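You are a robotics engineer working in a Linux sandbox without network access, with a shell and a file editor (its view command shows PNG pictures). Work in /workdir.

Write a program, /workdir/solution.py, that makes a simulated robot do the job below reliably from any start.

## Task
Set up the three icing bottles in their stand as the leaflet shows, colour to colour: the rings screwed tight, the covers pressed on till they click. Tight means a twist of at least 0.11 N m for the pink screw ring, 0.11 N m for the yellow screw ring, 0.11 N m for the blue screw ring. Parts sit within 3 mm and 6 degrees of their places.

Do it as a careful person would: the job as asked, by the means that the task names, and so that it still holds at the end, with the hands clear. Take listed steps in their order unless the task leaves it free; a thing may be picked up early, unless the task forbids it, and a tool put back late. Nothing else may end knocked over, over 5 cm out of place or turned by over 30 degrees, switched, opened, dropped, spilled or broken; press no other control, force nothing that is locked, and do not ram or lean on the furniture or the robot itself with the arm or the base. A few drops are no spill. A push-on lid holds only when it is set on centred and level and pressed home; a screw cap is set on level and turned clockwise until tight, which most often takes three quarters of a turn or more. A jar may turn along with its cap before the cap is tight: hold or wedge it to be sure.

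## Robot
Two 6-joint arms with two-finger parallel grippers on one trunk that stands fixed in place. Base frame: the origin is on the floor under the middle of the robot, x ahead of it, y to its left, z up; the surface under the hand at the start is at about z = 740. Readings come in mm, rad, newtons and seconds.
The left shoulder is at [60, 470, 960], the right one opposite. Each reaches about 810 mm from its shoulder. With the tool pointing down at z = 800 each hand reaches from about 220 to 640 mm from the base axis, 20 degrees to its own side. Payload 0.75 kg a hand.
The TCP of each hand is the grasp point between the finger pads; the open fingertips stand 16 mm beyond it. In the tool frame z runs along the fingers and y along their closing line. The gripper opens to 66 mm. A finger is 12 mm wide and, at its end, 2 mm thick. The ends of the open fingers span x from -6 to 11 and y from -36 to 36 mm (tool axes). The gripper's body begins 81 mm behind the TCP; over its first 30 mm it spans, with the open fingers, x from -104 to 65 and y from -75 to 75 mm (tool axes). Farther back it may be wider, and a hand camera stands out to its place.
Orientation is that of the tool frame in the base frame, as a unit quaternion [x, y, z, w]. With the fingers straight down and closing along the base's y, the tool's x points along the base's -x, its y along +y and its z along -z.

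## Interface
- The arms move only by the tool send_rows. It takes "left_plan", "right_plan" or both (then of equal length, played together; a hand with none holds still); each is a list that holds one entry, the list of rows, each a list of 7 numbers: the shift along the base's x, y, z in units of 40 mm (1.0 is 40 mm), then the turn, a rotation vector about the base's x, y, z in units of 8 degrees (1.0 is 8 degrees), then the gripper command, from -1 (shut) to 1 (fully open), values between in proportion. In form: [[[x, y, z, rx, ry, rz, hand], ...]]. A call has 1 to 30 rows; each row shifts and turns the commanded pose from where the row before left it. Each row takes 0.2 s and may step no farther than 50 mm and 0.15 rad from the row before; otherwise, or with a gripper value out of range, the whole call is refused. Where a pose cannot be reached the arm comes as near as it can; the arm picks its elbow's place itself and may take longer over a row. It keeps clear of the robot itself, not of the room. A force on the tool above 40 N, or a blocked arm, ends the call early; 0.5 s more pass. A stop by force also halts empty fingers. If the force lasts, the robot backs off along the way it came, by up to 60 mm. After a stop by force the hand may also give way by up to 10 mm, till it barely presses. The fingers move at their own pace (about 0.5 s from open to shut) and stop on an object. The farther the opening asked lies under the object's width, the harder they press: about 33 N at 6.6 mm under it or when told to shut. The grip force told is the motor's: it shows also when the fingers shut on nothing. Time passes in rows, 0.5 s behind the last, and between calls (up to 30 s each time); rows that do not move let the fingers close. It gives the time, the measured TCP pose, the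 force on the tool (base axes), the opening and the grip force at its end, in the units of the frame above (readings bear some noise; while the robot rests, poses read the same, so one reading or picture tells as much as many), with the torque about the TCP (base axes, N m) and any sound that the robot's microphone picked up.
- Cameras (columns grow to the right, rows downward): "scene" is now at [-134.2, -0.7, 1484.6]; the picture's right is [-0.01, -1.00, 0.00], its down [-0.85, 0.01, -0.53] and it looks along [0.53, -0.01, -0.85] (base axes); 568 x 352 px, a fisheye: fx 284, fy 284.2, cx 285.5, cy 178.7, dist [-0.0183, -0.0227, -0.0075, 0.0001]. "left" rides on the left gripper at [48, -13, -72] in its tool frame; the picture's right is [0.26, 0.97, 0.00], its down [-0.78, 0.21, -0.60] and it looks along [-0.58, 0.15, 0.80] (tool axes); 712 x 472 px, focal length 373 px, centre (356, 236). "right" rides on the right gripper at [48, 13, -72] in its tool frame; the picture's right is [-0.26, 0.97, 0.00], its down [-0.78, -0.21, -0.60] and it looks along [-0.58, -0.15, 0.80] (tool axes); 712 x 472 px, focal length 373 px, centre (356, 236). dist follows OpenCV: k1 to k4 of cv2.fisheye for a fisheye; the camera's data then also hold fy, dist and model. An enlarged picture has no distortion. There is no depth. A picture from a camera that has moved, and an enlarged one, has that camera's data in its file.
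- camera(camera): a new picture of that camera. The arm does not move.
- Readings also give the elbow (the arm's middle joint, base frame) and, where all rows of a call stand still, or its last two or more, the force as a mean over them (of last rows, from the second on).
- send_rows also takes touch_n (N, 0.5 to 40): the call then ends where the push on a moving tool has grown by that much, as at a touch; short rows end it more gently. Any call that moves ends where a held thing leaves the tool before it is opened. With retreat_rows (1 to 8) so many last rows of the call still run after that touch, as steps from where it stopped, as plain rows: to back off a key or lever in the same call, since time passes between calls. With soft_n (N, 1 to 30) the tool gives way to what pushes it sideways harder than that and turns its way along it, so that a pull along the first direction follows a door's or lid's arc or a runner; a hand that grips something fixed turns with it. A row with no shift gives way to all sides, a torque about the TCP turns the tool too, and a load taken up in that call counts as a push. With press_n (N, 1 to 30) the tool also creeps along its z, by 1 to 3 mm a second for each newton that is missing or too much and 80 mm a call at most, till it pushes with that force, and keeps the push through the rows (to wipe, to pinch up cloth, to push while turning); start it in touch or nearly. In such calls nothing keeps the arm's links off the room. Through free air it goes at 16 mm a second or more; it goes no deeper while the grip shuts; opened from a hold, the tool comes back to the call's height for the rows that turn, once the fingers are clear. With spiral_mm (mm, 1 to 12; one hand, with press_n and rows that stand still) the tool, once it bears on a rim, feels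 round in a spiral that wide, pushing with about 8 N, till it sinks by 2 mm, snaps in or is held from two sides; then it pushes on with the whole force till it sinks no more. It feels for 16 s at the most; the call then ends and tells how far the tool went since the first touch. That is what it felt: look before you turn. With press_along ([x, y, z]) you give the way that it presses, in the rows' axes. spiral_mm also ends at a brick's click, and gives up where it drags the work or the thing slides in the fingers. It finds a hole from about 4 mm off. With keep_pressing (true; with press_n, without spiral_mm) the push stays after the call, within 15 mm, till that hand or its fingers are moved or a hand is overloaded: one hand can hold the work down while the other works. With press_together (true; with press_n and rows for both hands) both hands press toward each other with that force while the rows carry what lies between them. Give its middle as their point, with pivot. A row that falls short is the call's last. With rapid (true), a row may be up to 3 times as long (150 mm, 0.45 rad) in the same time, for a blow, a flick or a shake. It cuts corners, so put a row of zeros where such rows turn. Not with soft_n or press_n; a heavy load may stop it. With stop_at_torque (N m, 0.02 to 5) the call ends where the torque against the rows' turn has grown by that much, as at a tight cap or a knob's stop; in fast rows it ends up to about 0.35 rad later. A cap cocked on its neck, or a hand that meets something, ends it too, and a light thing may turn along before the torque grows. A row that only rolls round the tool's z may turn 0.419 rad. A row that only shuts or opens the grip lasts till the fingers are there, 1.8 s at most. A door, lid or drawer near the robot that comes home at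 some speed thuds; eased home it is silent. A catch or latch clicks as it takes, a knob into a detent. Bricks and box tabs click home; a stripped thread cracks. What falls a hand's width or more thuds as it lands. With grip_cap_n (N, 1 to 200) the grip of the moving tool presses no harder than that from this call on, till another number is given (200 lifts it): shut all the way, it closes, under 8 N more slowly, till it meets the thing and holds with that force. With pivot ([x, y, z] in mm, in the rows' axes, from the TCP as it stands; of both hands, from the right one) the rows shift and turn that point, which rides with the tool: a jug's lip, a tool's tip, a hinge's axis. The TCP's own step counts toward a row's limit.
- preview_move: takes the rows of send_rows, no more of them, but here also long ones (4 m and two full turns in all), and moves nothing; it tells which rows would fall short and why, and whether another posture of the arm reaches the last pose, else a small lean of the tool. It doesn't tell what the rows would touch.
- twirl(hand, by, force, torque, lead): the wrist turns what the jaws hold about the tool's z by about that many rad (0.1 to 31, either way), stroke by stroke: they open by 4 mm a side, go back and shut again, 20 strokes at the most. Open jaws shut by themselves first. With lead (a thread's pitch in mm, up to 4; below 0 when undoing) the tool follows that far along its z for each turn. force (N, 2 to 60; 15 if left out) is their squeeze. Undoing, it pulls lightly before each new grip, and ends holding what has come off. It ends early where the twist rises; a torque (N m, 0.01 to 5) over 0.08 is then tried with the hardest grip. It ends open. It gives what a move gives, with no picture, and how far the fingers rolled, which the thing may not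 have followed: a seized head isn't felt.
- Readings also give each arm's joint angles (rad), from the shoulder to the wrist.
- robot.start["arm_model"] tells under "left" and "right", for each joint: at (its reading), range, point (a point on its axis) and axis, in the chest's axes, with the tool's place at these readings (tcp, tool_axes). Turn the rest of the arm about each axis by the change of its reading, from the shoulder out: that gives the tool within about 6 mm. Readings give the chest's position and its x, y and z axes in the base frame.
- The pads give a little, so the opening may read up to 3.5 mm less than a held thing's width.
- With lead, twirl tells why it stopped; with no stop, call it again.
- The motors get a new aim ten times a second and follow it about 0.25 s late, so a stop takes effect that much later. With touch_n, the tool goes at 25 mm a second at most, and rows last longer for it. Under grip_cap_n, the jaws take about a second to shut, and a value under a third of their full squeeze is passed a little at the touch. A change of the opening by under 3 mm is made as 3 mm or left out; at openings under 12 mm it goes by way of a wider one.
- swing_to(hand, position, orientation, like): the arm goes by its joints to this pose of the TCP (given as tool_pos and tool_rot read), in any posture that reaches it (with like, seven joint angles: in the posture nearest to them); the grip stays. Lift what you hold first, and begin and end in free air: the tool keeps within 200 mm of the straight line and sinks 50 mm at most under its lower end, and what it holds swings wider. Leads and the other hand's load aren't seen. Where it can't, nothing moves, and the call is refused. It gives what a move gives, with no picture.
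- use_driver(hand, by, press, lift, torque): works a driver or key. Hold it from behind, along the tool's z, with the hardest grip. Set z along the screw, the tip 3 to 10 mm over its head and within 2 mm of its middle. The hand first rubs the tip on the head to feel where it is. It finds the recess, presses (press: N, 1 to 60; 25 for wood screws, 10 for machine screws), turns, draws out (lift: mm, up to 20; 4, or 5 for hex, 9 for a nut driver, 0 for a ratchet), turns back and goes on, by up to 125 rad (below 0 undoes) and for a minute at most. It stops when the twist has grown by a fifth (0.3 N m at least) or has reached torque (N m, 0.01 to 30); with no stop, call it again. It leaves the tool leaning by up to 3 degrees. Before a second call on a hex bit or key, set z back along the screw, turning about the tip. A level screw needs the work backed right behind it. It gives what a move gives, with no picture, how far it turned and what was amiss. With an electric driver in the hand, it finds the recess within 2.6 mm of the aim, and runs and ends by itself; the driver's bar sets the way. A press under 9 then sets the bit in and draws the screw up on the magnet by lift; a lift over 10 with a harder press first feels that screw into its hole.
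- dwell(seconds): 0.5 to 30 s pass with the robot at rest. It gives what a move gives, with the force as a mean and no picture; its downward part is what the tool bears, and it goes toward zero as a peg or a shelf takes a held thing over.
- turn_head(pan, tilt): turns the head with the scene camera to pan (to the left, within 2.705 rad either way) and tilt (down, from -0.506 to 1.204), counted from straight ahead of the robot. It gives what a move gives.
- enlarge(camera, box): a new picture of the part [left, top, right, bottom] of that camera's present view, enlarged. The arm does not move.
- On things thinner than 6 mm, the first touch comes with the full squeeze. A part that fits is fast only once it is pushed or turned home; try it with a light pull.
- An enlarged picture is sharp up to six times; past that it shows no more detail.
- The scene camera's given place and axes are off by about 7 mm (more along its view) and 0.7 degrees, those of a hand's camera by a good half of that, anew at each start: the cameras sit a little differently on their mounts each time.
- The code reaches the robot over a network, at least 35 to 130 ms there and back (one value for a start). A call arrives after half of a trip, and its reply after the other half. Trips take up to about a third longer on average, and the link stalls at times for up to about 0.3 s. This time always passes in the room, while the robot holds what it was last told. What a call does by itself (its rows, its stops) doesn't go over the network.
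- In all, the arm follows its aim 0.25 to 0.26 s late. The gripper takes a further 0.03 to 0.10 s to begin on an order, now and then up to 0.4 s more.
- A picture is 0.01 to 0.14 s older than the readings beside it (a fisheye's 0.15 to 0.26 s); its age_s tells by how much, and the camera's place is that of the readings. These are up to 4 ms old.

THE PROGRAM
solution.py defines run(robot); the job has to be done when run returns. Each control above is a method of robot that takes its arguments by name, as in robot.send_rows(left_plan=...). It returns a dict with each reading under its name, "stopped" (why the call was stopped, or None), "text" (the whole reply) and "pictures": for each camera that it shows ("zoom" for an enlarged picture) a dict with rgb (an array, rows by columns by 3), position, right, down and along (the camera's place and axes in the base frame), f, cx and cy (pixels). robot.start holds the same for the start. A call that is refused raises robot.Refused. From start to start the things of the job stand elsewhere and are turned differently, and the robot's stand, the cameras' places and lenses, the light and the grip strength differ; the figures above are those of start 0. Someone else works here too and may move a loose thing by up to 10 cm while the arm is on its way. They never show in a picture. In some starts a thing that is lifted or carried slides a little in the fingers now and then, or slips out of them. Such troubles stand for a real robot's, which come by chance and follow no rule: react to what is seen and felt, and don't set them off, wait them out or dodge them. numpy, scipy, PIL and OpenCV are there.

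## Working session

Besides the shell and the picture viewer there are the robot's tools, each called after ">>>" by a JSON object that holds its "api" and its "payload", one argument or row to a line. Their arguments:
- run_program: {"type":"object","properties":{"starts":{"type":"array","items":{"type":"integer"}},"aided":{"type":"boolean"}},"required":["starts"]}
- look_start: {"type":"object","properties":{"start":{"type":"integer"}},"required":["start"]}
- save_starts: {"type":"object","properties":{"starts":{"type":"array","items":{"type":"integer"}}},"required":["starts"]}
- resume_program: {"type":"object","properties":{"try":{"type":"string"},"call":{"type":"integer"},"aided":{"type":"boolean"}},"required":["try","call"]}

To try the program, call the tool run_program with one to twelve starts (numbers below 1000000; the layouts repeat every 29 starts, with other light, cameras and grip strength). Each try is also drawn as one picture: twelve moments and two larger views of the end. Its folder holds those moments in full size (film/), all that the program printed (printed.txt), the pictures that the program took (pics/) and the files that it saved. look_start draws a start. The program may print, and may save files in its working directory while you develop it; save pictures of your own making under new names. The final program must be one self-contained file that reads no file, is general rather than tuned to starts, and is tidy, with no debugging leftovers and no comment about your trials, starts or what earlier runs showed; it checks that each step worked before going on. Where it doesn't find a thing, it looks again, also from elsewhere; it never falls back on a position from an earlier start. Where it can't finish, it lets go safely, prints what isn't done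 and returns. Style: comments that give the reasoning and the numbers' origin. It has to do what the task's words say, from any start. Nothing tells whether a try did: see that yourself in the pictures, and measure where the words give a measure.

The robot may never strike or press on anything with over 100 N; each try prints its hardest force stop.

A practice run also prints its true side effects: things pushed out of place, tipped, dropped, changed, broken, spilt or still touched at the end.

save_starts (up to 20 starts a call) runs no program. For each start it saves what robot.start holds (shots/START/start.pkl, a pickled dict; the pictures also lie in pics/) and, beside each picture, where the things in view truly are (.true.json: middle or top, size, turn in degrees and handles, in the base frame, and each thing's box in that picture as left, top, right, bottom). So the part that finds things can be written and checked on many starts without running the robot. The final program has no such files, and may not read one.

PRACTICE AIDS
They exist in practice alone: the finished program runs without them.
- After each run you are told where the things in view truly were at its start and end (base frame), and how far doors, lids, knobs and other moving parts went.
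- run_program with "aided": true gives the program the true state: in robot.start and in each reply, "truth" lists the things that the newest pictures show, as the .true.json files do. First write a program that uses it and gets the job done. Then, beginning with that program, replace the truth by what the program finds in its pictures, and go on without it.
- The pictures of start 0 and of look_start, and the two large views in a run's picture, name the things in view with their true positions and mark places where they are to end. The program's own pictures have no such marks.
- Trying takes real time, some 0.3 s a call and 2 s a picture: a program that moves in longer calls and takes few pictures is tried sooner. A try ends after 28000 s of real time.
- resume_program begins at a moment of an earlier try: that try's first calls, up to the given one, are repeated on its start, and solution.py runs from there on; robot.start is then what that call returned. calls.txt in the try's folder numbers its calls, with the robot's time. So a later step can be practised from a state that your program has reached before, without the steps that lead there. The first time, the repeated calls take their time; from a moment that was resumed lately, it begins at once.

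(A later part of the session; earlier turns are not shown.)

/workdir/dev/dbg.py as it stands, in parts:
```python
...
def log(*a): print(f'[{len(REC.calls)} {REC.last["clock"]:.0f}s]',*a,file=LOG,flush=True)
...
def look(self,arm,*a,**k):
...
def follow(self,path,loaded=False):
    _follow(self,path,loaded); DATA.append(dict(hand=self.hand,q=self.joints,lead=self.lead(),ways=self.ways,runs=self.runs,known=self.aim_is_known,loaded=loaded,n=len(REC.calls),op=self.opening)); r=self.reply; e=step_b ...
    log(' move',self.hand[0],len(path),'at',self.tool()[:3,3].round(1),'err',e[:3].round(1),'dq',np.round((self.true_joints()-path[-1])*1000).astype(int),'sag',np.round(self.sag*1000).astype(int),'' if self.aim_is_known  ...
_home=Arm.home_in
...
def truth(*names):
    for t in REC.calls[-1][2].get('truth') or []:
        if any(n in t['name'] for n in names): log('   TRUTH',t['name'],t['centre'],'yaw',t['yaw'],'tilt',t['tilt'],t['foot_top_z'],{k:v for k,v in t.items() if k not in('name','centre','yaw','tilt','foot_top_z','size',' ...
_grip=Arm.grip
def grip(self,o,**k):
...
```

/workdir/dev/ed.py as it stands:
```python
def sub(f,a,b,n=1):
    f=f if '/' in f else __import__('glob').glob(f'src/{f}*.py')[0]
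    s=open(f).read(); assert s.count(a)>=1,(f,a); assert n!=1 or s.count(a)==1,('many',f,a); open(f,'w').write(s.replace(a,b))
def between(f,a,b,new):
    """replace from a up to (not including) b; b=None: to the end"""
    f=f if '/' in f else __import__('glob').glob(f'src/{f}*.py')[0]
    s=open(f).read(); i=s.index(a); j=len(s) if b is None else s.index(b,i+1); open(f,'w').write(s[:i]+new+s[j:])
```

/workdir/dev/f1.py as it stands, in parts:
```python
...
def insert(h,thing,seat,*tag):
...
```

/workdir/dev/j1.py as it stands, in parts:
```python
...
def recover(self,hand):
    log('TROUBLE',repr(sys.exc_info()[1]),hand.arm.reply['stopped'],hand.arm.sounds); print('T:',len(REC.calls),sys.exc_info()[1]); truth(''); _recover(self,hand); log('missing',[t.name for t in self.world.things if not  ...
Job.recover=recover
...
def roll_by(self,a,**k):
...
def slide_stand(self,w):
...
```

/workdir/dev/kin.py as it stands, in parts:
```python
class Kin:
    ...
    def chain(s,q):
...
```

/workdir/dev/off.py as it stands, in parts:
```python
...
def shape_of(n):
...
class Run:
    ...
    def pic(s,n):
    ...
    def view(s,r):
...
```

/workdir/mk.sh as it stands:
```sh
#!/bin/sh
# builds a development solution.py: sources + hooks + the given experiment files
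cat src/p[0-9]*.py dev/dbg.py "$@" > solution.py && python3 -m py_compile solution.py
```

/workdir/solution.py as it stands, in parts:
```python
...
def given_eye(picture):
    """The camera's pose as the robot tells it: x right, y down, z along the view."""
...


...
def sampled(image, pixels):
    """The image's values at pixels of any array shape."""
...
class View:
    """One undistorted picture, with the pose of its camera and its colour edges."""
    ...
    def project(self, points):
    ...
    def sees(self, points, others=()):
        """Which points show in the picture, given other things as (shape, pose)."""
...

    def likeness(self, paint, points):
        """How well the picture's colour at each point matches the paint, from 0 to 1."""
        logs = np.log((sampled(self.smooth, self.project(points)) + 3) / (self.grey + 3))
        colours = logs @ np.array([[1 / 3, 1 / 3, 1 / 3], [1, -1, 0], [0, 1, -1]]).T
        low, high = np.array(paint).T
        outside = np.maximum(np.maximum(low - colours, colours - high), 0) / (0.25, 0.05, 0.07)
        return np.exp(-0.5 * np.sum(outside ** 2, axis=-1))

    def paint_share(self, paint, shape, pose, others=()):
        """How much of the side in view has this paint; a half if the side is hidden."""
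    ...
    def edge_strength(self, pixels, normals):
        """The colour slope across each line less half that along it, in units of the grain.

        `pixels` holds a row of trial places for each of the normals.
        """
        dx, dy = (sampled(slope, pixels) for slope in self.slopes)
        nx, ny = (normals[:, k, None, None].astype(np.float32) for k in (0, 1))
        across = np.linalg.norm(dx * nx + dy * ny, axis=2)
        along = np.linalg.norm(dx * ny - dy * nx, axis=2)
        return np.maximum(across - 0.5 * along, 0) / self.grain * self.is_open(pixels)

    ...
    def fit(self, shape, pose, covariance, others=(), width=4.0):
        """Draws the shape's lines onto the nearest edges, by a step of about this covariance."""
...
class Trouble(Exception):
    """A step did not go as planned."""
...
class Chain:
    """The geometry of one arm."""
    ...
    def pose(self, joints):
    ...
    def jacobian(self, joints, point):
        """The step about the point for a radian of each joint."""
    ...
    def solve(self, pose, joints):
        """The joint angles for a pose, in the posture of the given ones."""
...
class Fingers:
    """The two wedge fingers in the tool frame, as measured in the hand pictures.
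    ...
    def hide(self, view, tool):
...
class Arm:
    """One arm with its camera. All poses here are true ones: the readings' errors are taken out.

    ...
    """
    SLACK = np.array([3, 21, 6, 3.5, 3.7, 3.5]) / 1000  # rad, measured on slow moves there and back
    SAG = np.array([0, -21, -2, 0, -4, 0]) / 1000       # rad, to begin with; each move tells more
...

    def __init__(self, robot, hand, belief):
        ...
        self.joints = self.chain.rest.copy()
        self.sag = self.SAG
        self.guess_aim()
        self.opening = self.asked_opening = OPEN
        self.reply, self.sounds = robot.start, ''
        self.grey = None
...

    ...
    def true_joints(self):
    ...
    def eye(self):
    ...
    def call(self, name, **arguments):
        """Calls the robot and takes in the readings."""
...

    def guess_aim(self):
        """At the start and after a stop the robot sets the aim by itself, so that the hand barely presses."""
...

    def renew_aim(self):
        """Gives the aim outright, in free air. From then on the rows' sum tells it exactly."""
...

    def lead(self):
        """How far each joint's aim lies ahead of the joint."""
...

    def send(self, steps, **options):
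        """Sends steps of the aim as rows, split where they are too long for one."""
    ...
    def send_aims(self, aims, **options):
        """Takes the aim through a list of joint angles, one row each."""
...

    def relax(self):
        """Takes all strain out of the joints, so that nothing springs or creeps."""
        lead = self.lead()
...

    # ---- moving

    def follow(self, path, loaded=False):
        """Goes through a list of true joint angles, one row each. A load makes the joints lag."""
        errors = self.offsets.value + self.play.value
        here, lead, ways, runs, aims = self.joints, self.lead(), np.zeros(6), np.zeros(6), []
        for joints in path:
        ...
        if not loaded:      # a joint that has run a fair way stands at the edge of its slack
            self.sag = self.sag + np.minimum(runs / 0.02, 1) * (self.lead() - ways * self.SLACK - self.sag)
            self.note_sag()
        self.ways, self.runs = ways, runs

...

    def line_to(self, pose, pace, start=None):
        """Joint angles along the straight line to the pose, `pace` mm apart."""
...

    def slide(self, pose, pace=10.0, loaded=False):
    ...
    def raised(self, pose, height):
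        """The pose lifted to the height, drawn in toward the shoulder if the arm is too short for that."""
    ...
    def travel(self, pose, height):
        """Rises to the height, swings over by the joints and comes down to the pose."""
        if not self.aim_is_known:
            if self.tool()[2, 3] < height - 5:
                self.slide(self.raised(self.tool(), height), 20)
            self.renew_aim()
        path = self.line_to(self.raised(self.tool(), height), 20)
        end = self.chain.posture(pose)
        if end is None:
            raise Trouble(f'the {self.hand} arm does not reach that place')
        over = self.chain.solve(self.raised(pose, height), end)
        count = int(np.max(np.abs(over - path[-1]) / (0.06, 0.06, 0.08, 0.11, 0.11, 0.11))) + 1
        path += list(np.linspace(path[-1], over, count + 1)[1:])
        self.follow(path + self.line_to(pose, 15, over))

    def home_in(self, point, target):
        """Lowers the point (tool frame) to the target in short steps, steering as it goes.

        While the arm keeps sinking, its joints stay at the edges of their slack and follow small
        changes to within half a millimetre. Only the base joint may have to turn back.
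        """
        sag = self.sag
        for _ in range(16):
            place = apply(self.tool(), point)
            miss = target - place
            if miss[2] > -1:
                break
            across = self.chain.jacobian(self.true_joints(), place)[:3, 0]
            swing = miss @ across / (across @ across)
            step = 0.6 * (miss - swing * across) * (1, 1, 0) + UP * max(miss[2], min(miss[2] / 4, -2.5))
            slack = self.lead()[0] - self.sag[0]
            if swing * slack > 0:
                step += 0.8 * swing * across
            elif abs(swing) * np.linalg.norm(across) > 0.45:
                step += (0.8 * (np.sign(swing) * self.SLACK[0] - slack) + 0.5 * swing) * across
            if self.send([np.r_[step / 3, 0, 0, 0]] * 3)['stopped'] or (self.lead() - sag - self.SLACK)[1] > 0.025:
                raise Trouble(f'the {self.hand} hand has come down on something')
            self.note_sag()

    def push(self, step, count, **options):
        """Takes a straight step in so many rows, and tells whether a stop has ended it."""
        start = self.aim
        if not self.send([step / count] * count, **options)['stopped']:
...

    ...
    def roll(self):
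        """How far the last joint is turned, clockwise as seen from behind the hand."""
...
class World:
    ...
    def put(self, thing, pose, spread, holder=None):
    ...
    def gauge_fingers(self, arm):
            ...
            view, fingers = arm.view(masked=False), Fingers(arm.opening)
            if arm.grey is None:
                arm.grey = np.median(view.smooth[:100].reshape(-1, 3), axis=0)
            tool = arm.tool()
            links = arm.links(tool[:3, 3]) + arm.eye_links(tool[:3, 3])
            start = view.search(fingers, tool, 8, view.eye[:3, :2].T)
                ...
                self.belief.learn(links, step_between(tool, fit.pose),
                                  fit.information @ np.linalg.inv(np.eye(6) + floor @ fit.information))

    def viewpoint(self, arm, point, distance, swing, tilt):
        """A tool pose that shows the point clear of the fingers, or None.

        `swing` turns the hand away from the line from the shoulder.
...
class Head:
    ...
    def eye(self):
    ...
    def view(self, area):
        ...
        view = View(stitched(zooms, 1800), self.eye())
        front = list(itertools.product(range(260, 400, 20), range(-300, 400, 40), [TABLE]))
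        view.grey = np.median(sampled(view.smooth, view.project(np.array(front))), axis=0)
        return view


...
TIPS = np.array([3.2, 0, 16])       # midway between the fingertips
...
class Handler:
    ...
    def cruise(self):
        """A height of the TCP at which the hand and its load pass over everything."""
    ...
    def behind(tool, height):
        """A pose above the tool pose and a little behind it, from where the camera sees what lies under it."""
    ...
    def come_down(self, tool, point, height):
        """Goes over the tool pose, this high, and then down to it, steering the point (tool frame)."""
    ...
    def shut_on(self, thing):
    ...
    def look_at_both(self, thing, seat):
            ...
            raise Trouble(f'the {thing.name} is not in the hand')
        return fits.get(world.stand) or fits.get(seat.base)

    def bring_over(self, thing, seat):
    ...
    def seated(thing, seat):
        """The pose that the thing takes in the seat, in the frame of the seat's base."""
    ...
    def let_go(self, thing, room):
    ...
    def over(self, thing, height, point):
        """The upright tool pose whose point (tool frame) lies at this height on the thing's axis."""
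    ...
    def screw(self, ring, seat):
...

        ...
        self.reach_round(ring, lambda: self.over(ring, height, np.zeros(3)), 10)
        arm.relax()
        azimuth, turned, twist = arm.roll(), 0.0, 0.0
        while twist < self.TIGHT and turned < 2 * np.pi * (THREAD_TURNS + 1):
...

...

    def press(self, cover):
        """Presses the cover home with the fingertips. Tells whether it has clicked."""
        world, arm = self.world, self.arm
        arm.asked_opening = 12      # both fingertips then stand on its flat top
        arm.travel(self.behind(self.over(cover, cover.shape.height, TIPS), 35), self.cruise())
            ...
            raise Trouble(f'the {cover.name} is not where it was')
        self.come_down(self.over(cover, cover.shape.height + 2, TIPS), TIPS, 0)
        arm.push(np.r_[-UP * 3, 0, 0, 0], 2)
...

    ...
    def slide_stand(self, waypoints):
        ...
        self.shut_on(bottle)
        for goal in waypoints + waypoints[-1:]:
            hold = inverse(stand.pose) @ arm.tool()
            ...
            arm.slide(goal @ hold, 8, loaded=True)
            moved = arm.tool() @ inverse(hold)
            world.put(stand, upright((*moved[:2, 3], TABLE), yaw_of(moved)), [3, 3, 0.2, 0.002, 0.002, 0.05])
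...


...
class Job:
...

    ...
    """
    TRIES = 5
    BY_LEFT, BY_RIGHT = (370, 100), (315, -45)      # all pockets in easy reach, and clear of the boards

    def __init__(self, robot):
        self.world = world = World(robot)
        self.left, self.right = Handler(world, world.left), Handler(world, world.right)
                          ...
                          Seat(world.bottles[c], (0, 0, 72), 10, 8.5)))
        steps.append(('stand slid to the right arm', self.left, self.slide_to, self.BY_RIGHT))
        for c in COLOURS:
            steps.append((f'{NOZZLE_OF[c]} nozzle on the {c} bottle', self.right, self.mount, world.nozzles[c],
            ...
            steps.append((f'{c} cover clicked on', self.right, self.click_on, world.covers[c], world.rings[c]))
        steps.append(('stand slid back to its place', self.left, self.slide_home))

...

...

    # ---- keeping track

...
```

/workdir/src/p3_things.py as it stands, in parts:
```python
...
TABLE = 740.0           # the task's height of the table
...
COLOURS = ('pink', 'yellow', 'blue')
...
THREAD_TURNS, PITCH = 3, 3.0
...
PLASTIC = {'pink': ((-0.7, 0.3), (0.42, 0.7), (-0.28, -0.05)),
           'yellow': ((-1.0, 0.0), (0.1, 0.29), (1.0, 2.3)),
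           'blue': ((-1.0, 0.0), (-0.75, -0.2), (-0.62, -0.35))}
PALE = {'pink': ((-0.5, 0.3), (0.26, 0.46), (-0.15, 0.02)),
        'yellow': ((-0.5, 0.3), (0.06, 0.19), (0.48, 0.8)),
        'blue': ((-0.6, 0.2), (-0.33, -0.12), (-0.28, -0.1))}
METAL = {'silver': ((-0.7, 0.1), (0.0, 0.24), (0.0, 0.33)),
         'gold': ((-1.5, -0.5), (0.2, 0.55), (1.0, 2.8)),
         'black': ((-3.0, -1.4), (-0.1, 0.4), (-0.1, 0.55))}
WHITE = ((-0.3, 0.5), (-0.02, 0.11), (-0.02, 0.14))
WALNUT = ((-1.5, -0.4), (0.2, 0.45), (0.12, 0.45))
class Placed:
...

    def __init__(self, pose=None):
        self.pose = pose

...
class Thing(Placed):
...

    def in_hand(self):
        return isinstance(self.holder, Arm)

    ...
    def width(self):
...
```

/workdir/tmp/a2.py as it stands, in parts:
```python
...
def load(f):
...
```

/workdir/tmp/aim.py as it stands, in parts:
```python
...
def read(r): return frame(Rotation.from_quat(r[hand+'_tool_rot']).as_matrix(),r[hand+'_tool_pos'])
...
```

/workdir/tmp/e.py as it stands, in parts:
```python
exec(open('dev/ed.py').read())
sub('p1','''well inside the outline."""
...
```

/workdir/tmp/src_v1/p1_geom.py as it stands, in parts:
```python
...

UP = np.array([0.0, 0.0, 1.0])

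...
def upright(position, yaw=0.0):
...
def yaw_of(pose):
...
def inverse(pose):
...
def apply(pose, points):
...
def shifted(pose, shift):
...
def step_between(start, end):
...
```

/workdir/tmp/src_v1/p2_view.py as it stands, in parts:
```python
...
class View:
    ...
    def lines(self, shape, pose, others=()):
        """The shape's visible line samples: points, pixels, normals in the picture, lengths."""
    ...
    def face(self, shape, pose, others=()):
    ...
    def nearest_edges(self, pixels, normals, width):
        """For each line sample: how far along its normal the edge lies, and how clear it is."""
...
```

```bash
cd /workdir && cp -r src tmp/src_v2 && cat > tmp/e1.py <<'E'
exec(open('dev/ed.py').read())
between('p4','''    SLACK = np.array([3, 21''','''    LEAST =''','''    # Both were fitted on moves there and back. The sag grows with the hand's lever about the joint,
    # and the friction with that load.
    SAG = np.array([0, 51, 21, 0, 40, 0]) / 1e6         # rad for each mm of lever
    SLACK, GRIT = np.array([2.5, 4, 3.5, 3, 3, 3]) / 1000, 0.65     # rad unloaded, and the share of the sag
''')
sub('p4','''        self.sag = self.SAG
        self.guess_aim()
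''','''        self.extra_sag = np.zeros(6)        # what the moves have shown beyond the fit
        self.guess_aim()
''')
between('p4','''    def guess_aim(self):''','''    def lead(self):''','''    def sag_and_slack(self, joints):
        sag = self.SAG * self.chain.jacobian(joints, self.chain.pose(joints)[:3, 3])[2]
        return sag + self.extra_sag, self.SLACK + self.GRIT * np.abs(sag)

    def guess_aim(self):
        """At the start and after a stop the robot sets the aim by itself, so that the hand barely presses."""
        self.aim, self.aim_is_known = self.chain.pose(self.joints + self.sag_and_slack(self.joints)[0]), False

    def relax(self, pull=0.0):
        """Aims each joint at where it stands, plus the pull, so that nothing springs or creeps.

        The aim is given outright. From then on the sum of the rows tells it exactly.
        """
        aim = self.chain.pose(self.joints + self.sag_and_slack(self.joints)[0] + pull)
        self.call('swing_to', hand=self.hand, position=aim[:3, 3].tolist(),
                  orientation=Rotation.from_matrix(aim[:3, :3]).as_quat().tolist(),
                  like=np.insert(self.joints, 2, 0).tolist())
        self.aim, self.aim_is_known = aim, True

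''')
between('p4','''    def relax(self):
        """Takes all''','''    # ---- moving''','')
between('p4','''        errors = self.offsets.value + self.play.value
        here''','''    def line_to''','''        if not self.aim_is_known:
            self.relax()
        errors = self.offsets.value + self.play.value
        here, lead, ways, runs, aims = self.joints, self.lead(), np.zeros(6), np.zeros(6), []
        for joints in path:
            step = joints - errors - here
            step *= np.abs(step) > self.LEAST
            runs = np.where(step * ways < 0, 0, runs) + np.abs(step)
            ways = np.where(step, np.sign(step), ways)
            sag, slack = self.sag_and_slack(here + step)
            before, lead = lead, np.where(step, sag + ways * slack, lead)
            if not aims:    # a jerk would throw the joints anywhere in their slack, so it is taken up gently
                aims = [here + before + (lead - before) * share for share in (0.5, 0.9)]
            here = here + step
            aims.append(here + lead)
        aims[-1:] = [aims[-2] + (aims[-1] - aims[-2]) * share for share in (0.5, 0.85, 1)]
        if self.send_aims(aims)['stopped']:
            raise Trouble(f'the {self.hand} arm was stopped on its way')
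        if not loaded:      # a joint that has run a fair way stands at the edge of its slack
            surplus = np.clip(self.lead() - lead, -0.01, 0.01)
            self.extra_sag = 0.9 * self.extra_sag + 0.3 * np.minimum(runs / 0.02, 1) * surplus
        self.ways, self.runs = ways, runs

''')
sub('p4','''        if not self.aim_is_known:
            if self.tool()[2, 3] < height - 5:
                self.slide(self.raised(self.tool(), height), 20)
            self.renew_aim()
        path''','''        path''')
between('p4','''        sag = self.sag
        for _ in range(16):''','''    def push''','''        for _ in range(16):
            place = apply(self.tool(), point)
            miss = target - place
            if miss[2] > -1:
                break
            sag, slack = self.sag_and_slack(self.joints)
            strain = self.lead() - sag
            if strain[1] > slack[1] + 0.025:
                raise Trouble(f'the {self.hand} hand has come down on something')
            across = self.chain.jacobian(self.true_joints(), place)[:3, 0]
            swing = miss @ across / (across @ across)
            step = 0.6 * (miss - swing * across) * (1, 1, 0) + UP * max(miss[2], min(miss[2] / 4, -2.5))
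            if swing * strain[0] > 0:
                step += 0.8 * swing * across
            elif abs(swing) * np.linalg.norm(across) > 0.45:
                step += (0.8 * (np.sign(swing) * slack[0] - strain[0]) + 0.5 * swing) * across
            if self.send([np.r_[step / 3, 0, 0, 0]] * 3)['stopped']:
                raise Trouble(f'the {self.hand} hand has come down on something')

''')
sub('p3',"'silver': ((-0.7, 0.1), (0.0, 0.24), (0.0, 0.33))","'silver': ((-0.9, 0.1), (0.0, 0.24), (0.0, 0.33))")
# grey from the bare strip
sub('p2','''    def likeness(self''','''    def gauge_grey(self):
        """Reads the table's colour off the strip that lies bare between the robot and the things."""
        strip = np.array(list(itertools.product(range(260, 390, 10), range(-300, 400, 20), [TABLE])))
        self.grey = np.median(sampled(self.smooth, self.project(strip[self.sees(strip)])), axis=0)
        return self.grey

    def likeness(self''')
sub('p5','''            if arm.grey is None:
                arm.grey = np.median(view.smooth[:100].reshape(-1, 3), axis=0)
            tool = arm.tool()
''','''            tool = arm.tool()
''')
sub('p5','''                                  fit.information @ np.linalg.inv(np.eye(6) + floor @ fit.information))

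    def viewpoint''','''                                  fit.information @ np.linalg.inv(np.eye(6) + floor @ fit.information))
        fingers.hide(view, fit.pose)
        arm.grey = view.gauge_grey()

    def viewpoint''')
sub('p5','''        front = list(itertools.product(range(260, 400, 20), range(-300, 400, 40), [TABLE]))
        view.grey = np.median(sampled(view.smooth, view.project(np.array(front))), axis=0)
''','''        view.gauge_grey()
''')
sub('p5','''        if fit is None or fit.support < (0.52 if thing.in_hand() else 0.6) or fit.length < 25 \\
                or view.paint_share(thing.paint, thing.shape, fit.pose, others) < 0.4:
            return None
''','''        if fit is None or fit.support < (0.52 if thing.in_hand() else 0.6) or fit.length < 25:
            return None
        if thing.holder is None and view.paint_share(thing.paint, thing.shape, fit.pose, others) < 0.4:
            return None     # its neighbour of the same shape may have come to stand there
''')
# screwing
between('p6','''        arm.relax()
        azimuth''','''    def press''','''        centred = arm.chain.solve(self.over(ring, height, np.zeros(3)), arm.true_joints())
        azimuth, turned, twist = arm.roll(), 0.0, 0.0
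        while twist < self.TIGHT and turned < 2 * np.pi * (THREAD_TURNS + 1):
            # The other joints creep while the wrist rolls, so each stroke draws them back.
            arm.relax(1.5 * (centred - arm.true_joints()) * (1, 1, 1, 1, 1, 0))
            arm.roll_by(-self.STROKE / 2 - arm.roll())
            self.shut_on(ring)
            if arm.roll_by(self.STROKE, stop_at_torque=0.12) or arm.twist() > 0.16:
                twist = self.tighten()
                arm.relax()
            turned += arm.roll() + self.STROKE / 2
            arm.grip(ring.width() + 10)
        arm.roll_by(azimuth - arm.roll())
        self.world.put(ring, self.seated(ring, seat), self.SEATED, seat.base)
        self.let_go(ring, 10)
        return twist

    def tighten(self):
        """Turns on in small steps while the ring resists. Gives the twist as the mean of two readings."""
        arm, twists = self.arm, [0.0]
        for _ in range(16):
            arm.roll_by(0.035)
            twists.append(arm.twist())
            if np.mean(twists[-2:]) > self.TIGHT + 0.08 or (len(twists) > 6 and max(twists[-4:]) < 0.13):
                break
        return np.convolve(twists, (0.5, 0.5), 'valid').max()

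''')
between('p6','''        arm.asked_opening = 12 ''','''        self.come_down(self.over(cover''','''        arm.asked_opening = cover.width() + 14
        arm.travel(self.behind(self.over(cover, cover.shape.height, TIPS), 35), self.cruise())
        if not world.look(arm, [world.stand, cover])[1].get(cover):
            raise Trouble(f'the {cover.name} is not where it was')
        arm.asked_opening = 12      # both fingertips then stand on its flat top
''')
sub('p6','''        return fits.get(world.stand) or fits.get(seat.base)
''','''        return any(fit for other, fit in fits.items() if other.root() is world.stand)
''')
sub('p3','''    def in_hand(self):''','''    def root(self):
        """The lowest part of the stack that it belongs to."""
        return self.holder.root() if isinstance(self.holder, Thing) else self

    def in_hand(self):''')
between('p6','''        for goal in waypoints + waypoints[-1:]:''','''            moved = arm''','''        for goal in waypoints:
            hold = inverse(stand.pose) @ arm.tool()
            way = step_between(stand.pose, goal)[:3]
            # The stand's 8 N of friction leave it about 14 mm behind the soft arm's aim.
            arm.slide(shifted(goal, way * min(14 / np.linalg.norm(way), 1)) @ hold, 8, loaded=True)
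''')
between('p7','''    TRIES = 5''','''    def __init__''','''    TRIES = 5
    # All pockets then lie within 480 mm of that arm's shoulder, where it follows its aim well.
    BY_LEFT, MIDWAY, BY_RIGHT = (340, 160), (330, 0), (335, -160)

''')
sub('p7','''        steps.append(('stand slid to the right arm', self.left, self.slide_to, self.BY_RIGHT))
''','''        steps.append(('stand handed over', self.left, self.slide_to, self.MIDWAY))
        steps.append(('stand slid to the right arm', self.right, self.slide_to, self.BY_RIGHT))
''')
sub('p7','''        steps.append(('stand slid back to''','''        steps.append(('stand handed back', self.right, self.slide_to, self.MIDWAY))
        steps.append(('stand slid back to''')
between('p7','''        across = np''','''    # ---- keeping''','''        # It leaves its place between the boards straight toward the robot, and goes back the same way.
        spots = [(spot[0], stand.pose[1, 3])] * int(stand.pose[0, 3] > spot[0] + 60) + [spot]
        hand.slide_stand([upright((*spot, TABLE), np.copysign(np.pi / 2, yaw_of(stand.pose))) for spot in spots])

    def slide_home(self, hand):
        before = upright((self.BY_LEFT[0], *self.home[1:3, 3]), np.copysign(np.pi / 2, yaw_of(self.home)))
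        hand.slide_stand([before, self.home])

''')
sub('dev/dbg.py',"np.round(self.sag*1000)","np.round(self.extra_sag*1000)")
sub('dev/dbg.py',"if any(n in t['name'] for n in names): log(","if 'yaw' in t and any(n in t['name'] for n in names): log(")
sub('dev/j1.py',"truth(''); _recover","truth('stand','board'); _recover")
E
python3 tmp/e1.py && sed -i 's/^TABLE = 740.0 .*$//' src/p3_things.py && sed -i 's/^UP = np.array(\[0.0, 0.0, 1.0\])/UP = np.array([0.0, 0.0, 1.0])\nTABLE = 740.0       # mm, the height of the table as the task gives it/' src/p1_geom.py && ./mk.sh dev/j1.py && grep -n "self.sag\b\|note_sag\|renew_aim\|\.sag " solution.py; cat > tmp/d2.py <<'E'
exec(open('dev/off.py').read())
for r in ['029_start0','029_start3','029_start4','029_start7']:
    R=Run(r); cnt={}
    for i,(n,k,c) in enumerate(R.calls):
        if n=='camera' and k['camera'] in('left','right'):
            cnt[k['camera']]=cnt.get(k['camera'],0)+1
            if cnt[k['camera']]==2:
                p=R.pic(i+1); v=View(p,given_eye(p)); h=k['camera']
                tool=given_eye(p)@inverse(inverse(Chain(R.start,h).tool)@given_eye(R.start['pictures'][h]))
                Fingers(66).hide(v,tool); strip = np.array(list(itertools.product(range(260, 390, 10), range(-300, 400, 20), [TABLE])))
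                print(r,h,v.gauge_grey(),v.sees(strip).sum())
E
python3 tmp/d2.py
```

```text
029_start0 left [125.38 117.08 108.58] 367
029_start0 right [108.23 101.03  92.91] 420
029_start3 left [118.   109.37 100.49] 366
029_start3 right [131.47 122.9  115.82] 422
029_start4 left [139.62 136.23 125.68] 366
029_start4 right [126.47 124.28 116.21] 420
029_start7 left [124.29 118.96 105.08] 367
029_start7 right [123.75 118.23 106.67] 419
```

```bash
cd /workdir && cat > tmp/d5.py <<'E'
exec(open('dev/off.py').read())
W={'silver nozzle':METAL['silver'],'gold nozzle':METAL['gold'],'black nozzle':METAL['black'],'coupler':WHITE,'stand':WALNUT}
for c in COLOURS: W[c+' bottle']=PALE[c]; W[c+' ring']=W[c+' cover']=PLASTIC[c]
S={};C={}
for r in sorted(glob.glob(sys.argv[1])):
    R=Run(r); cnt={}; grey={}
    for i,(n,k,c) in enumerate(R.calls):
        if n=='camera' and k['camera'] in('left','right'):
            cnt[k['camera']]=cnt.get(k['camera'],0)+1
            if cnt[k['camera']]==2:
                p=R.pic(i+1); v=View(p,given_eye(p)); h=k['camera']
                Fingers(66).hide(v,given_eye(p)@inverse(inverse(Chain(R.start,h).tool)@given_eye(R.start['pictures'][h]))); grey[h]=v.gauge_grey()
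    for rec in R.views[::2]:
        v=R.view(rec); v.grey=grey[R.calls[rec['call']-1][1]['camera']]
        for k,(a,p) in enumerate(rec['things']):
            sh=shape_of(a); others=[(shape_of(b),q) for j,(b,q) in enumerate(rec['things']) if j!=k]
            pts,px,nn,l=v.lines(sh,p,others)
            if l.sum()<60: continue
            m,cl=v.nearest_edges(px,nn,1.2)
            if l@((abs(m)<1.5)*cl)/l.sum()<.55: continue
            f=v.face(sh,p,others)
            if len(f)<3: continue
            S.setdefault(a,[]).append(v.paint_share(W[a],sh,p,others))
            logs=np.log((sampled(v.smooth,v.project(f))+3)/(v.grey+3)); C.setdefault(a,[]).append(logs@np.array([[1/3]*3,[1,-1,0],[0,1,-1]]).T)
for a in sorted(S): print('%-14s'%a,len(S[a]),np.percentile(S[a],[0,5,50]),np.percentile(np.vstack(C[a]),[5,95],axis=0).T.ravel(),np.ravel(W[a]))
E
python3 tmp/d5.py 'runs/029*'
```

```text
black nozzle   40 [0.44 0.73 0.99] [-2.18 -1.21 -0.    0.32 -0.09  0.48] [-3.   -1.4  -0.1   0.4  -0.1   0.55]
blue bottle    56 [0.36 0.51 0.9 ] [-1.04  0.05 -0.28 -0.08 -0.25 -0.1 ] [-0.6   0.2  -0.33 -0.12 -0.28 -0.1 ]
blue cover     56 [0.86 0.97 1.  ] [-0.98 -0.44 -0.59 -0.31 -0.52 -0.41] [-1.    0.   -0.75 -0.2  -0.62 -0.35]
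blue ring      50 [0.69 0.93 1.  ] [-1.02 -0.41 -0.69 -0.27 -0.57 -0.38] [-1.    0.   -0.75 -0.2  -0.62 -0.35]
coupler        92 [0.59 0.8  1.  ] [-0.5   0.23  0.02  0.11  0.03  0.12] [-0.3   0.5  -0.02  0.11 -0.02  0.14]
gold nozzle    34 [0.83 0.9  1.  ] [-1.3  -0.72  0.25  0.49  1.15  2.2 ] [-1.5  -0.5   0.2   0.55  1.    2.8 ]
pink bottle    65 [0.51 0.82 0.98] [-0.68  0.12  0.34  0.42 -0.13  0.04] [-0.5   0.3   0.26  0.46 -0.15  0.02]
pink cover     57 [0.88 1.   1.  ] [-0.57  0.    0.53  0.62 -0.21 -0.12] [-0.7   0.3   0.42  0.7  -0.28 -0.05]
pink ring      64 [0.57 1.   1.  ] [-0.6  -0.    0.53  0.64 -0.24 -0.09] [-0.7   0.3   0.42  0.7  -0.28 -0.05]
silver nozzle  37 [0.76 0.84 1.  ] [-0.67 -0.14  0.02  0.25  0.01  0.33] [-0.9   0.1   0.    0.24  0.    0.33]
stand          124 [0.82 0.9  0.99] [-1.13 -0.46  0.2   0.36  0.1   0.33] [-1.5  -0.4   0.2   0.45  0.12  0.45]
yellow bottle  73 [0.32 0.47 0.88] [-1.01  0.01  0.11  0.25  0.54  0.72] [-0.5   0.3   0.06  0.19  0.48  0.8 ]
yellow cover   50 [0.62 0.87 1.  ] [-0.98 -0.37  0.18  0.29  1.41  1.87] [-1.    0.    0.1   0.29  1.    2.3 ]
yellow ring    56 [0.24 0.85 1.  ] [-0.99 -0.28  0.17  0.3   1.41  1.99] [-1.    0.    0.1   0.29  1.    2.3 ]
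```

```bash
cd /workdir && cat > tmp/e2.py <<'E'
exec(open('dev/ed.py').read())
between('p3','PLASTIC = {','WALNUT','''PLASTIC = {'pink': ((-0.7, 0.3), (0.42, 0.7), (-0.28, -0.05)),
           'yellow': ((-1.1, 0.0), (0.1, 0.31), (1.0, 2.3)),
           'blue': ((-1.1, 0.0), (-0.75, -0.2), (-0.62, -0.35))}
PALE = {'pink': ((-0.7, 0.3), (0.26, 0.46), (-0.15, 0.03)),
        'yellow': ((-0.9, 0.3), (0.06, 0.22), (0.5, 0.8)),
        'blue': ((-0.9, 0.2), (-0.33, -0.11), (-0.28, -0.1))}
METAL = {'silver': ((-0.8, 0.1), (0.0, 0.24), (0.0, 0.33)),
         'gold': ((-1.5, -0.5), (0.2, 0.55), (1.0, 2.8)),
         'black': ((-3.0, -1.25), (-0.1, 0.4), (-0.1, 0.55))}
WHITE = ((-0.4, 0.5), (-0.02, 0.11), (-0.02, 0.14))
''')
E
python3 tmp/e2.py && ./mk.sh dev/j1.py
```

```text
(no output)
```

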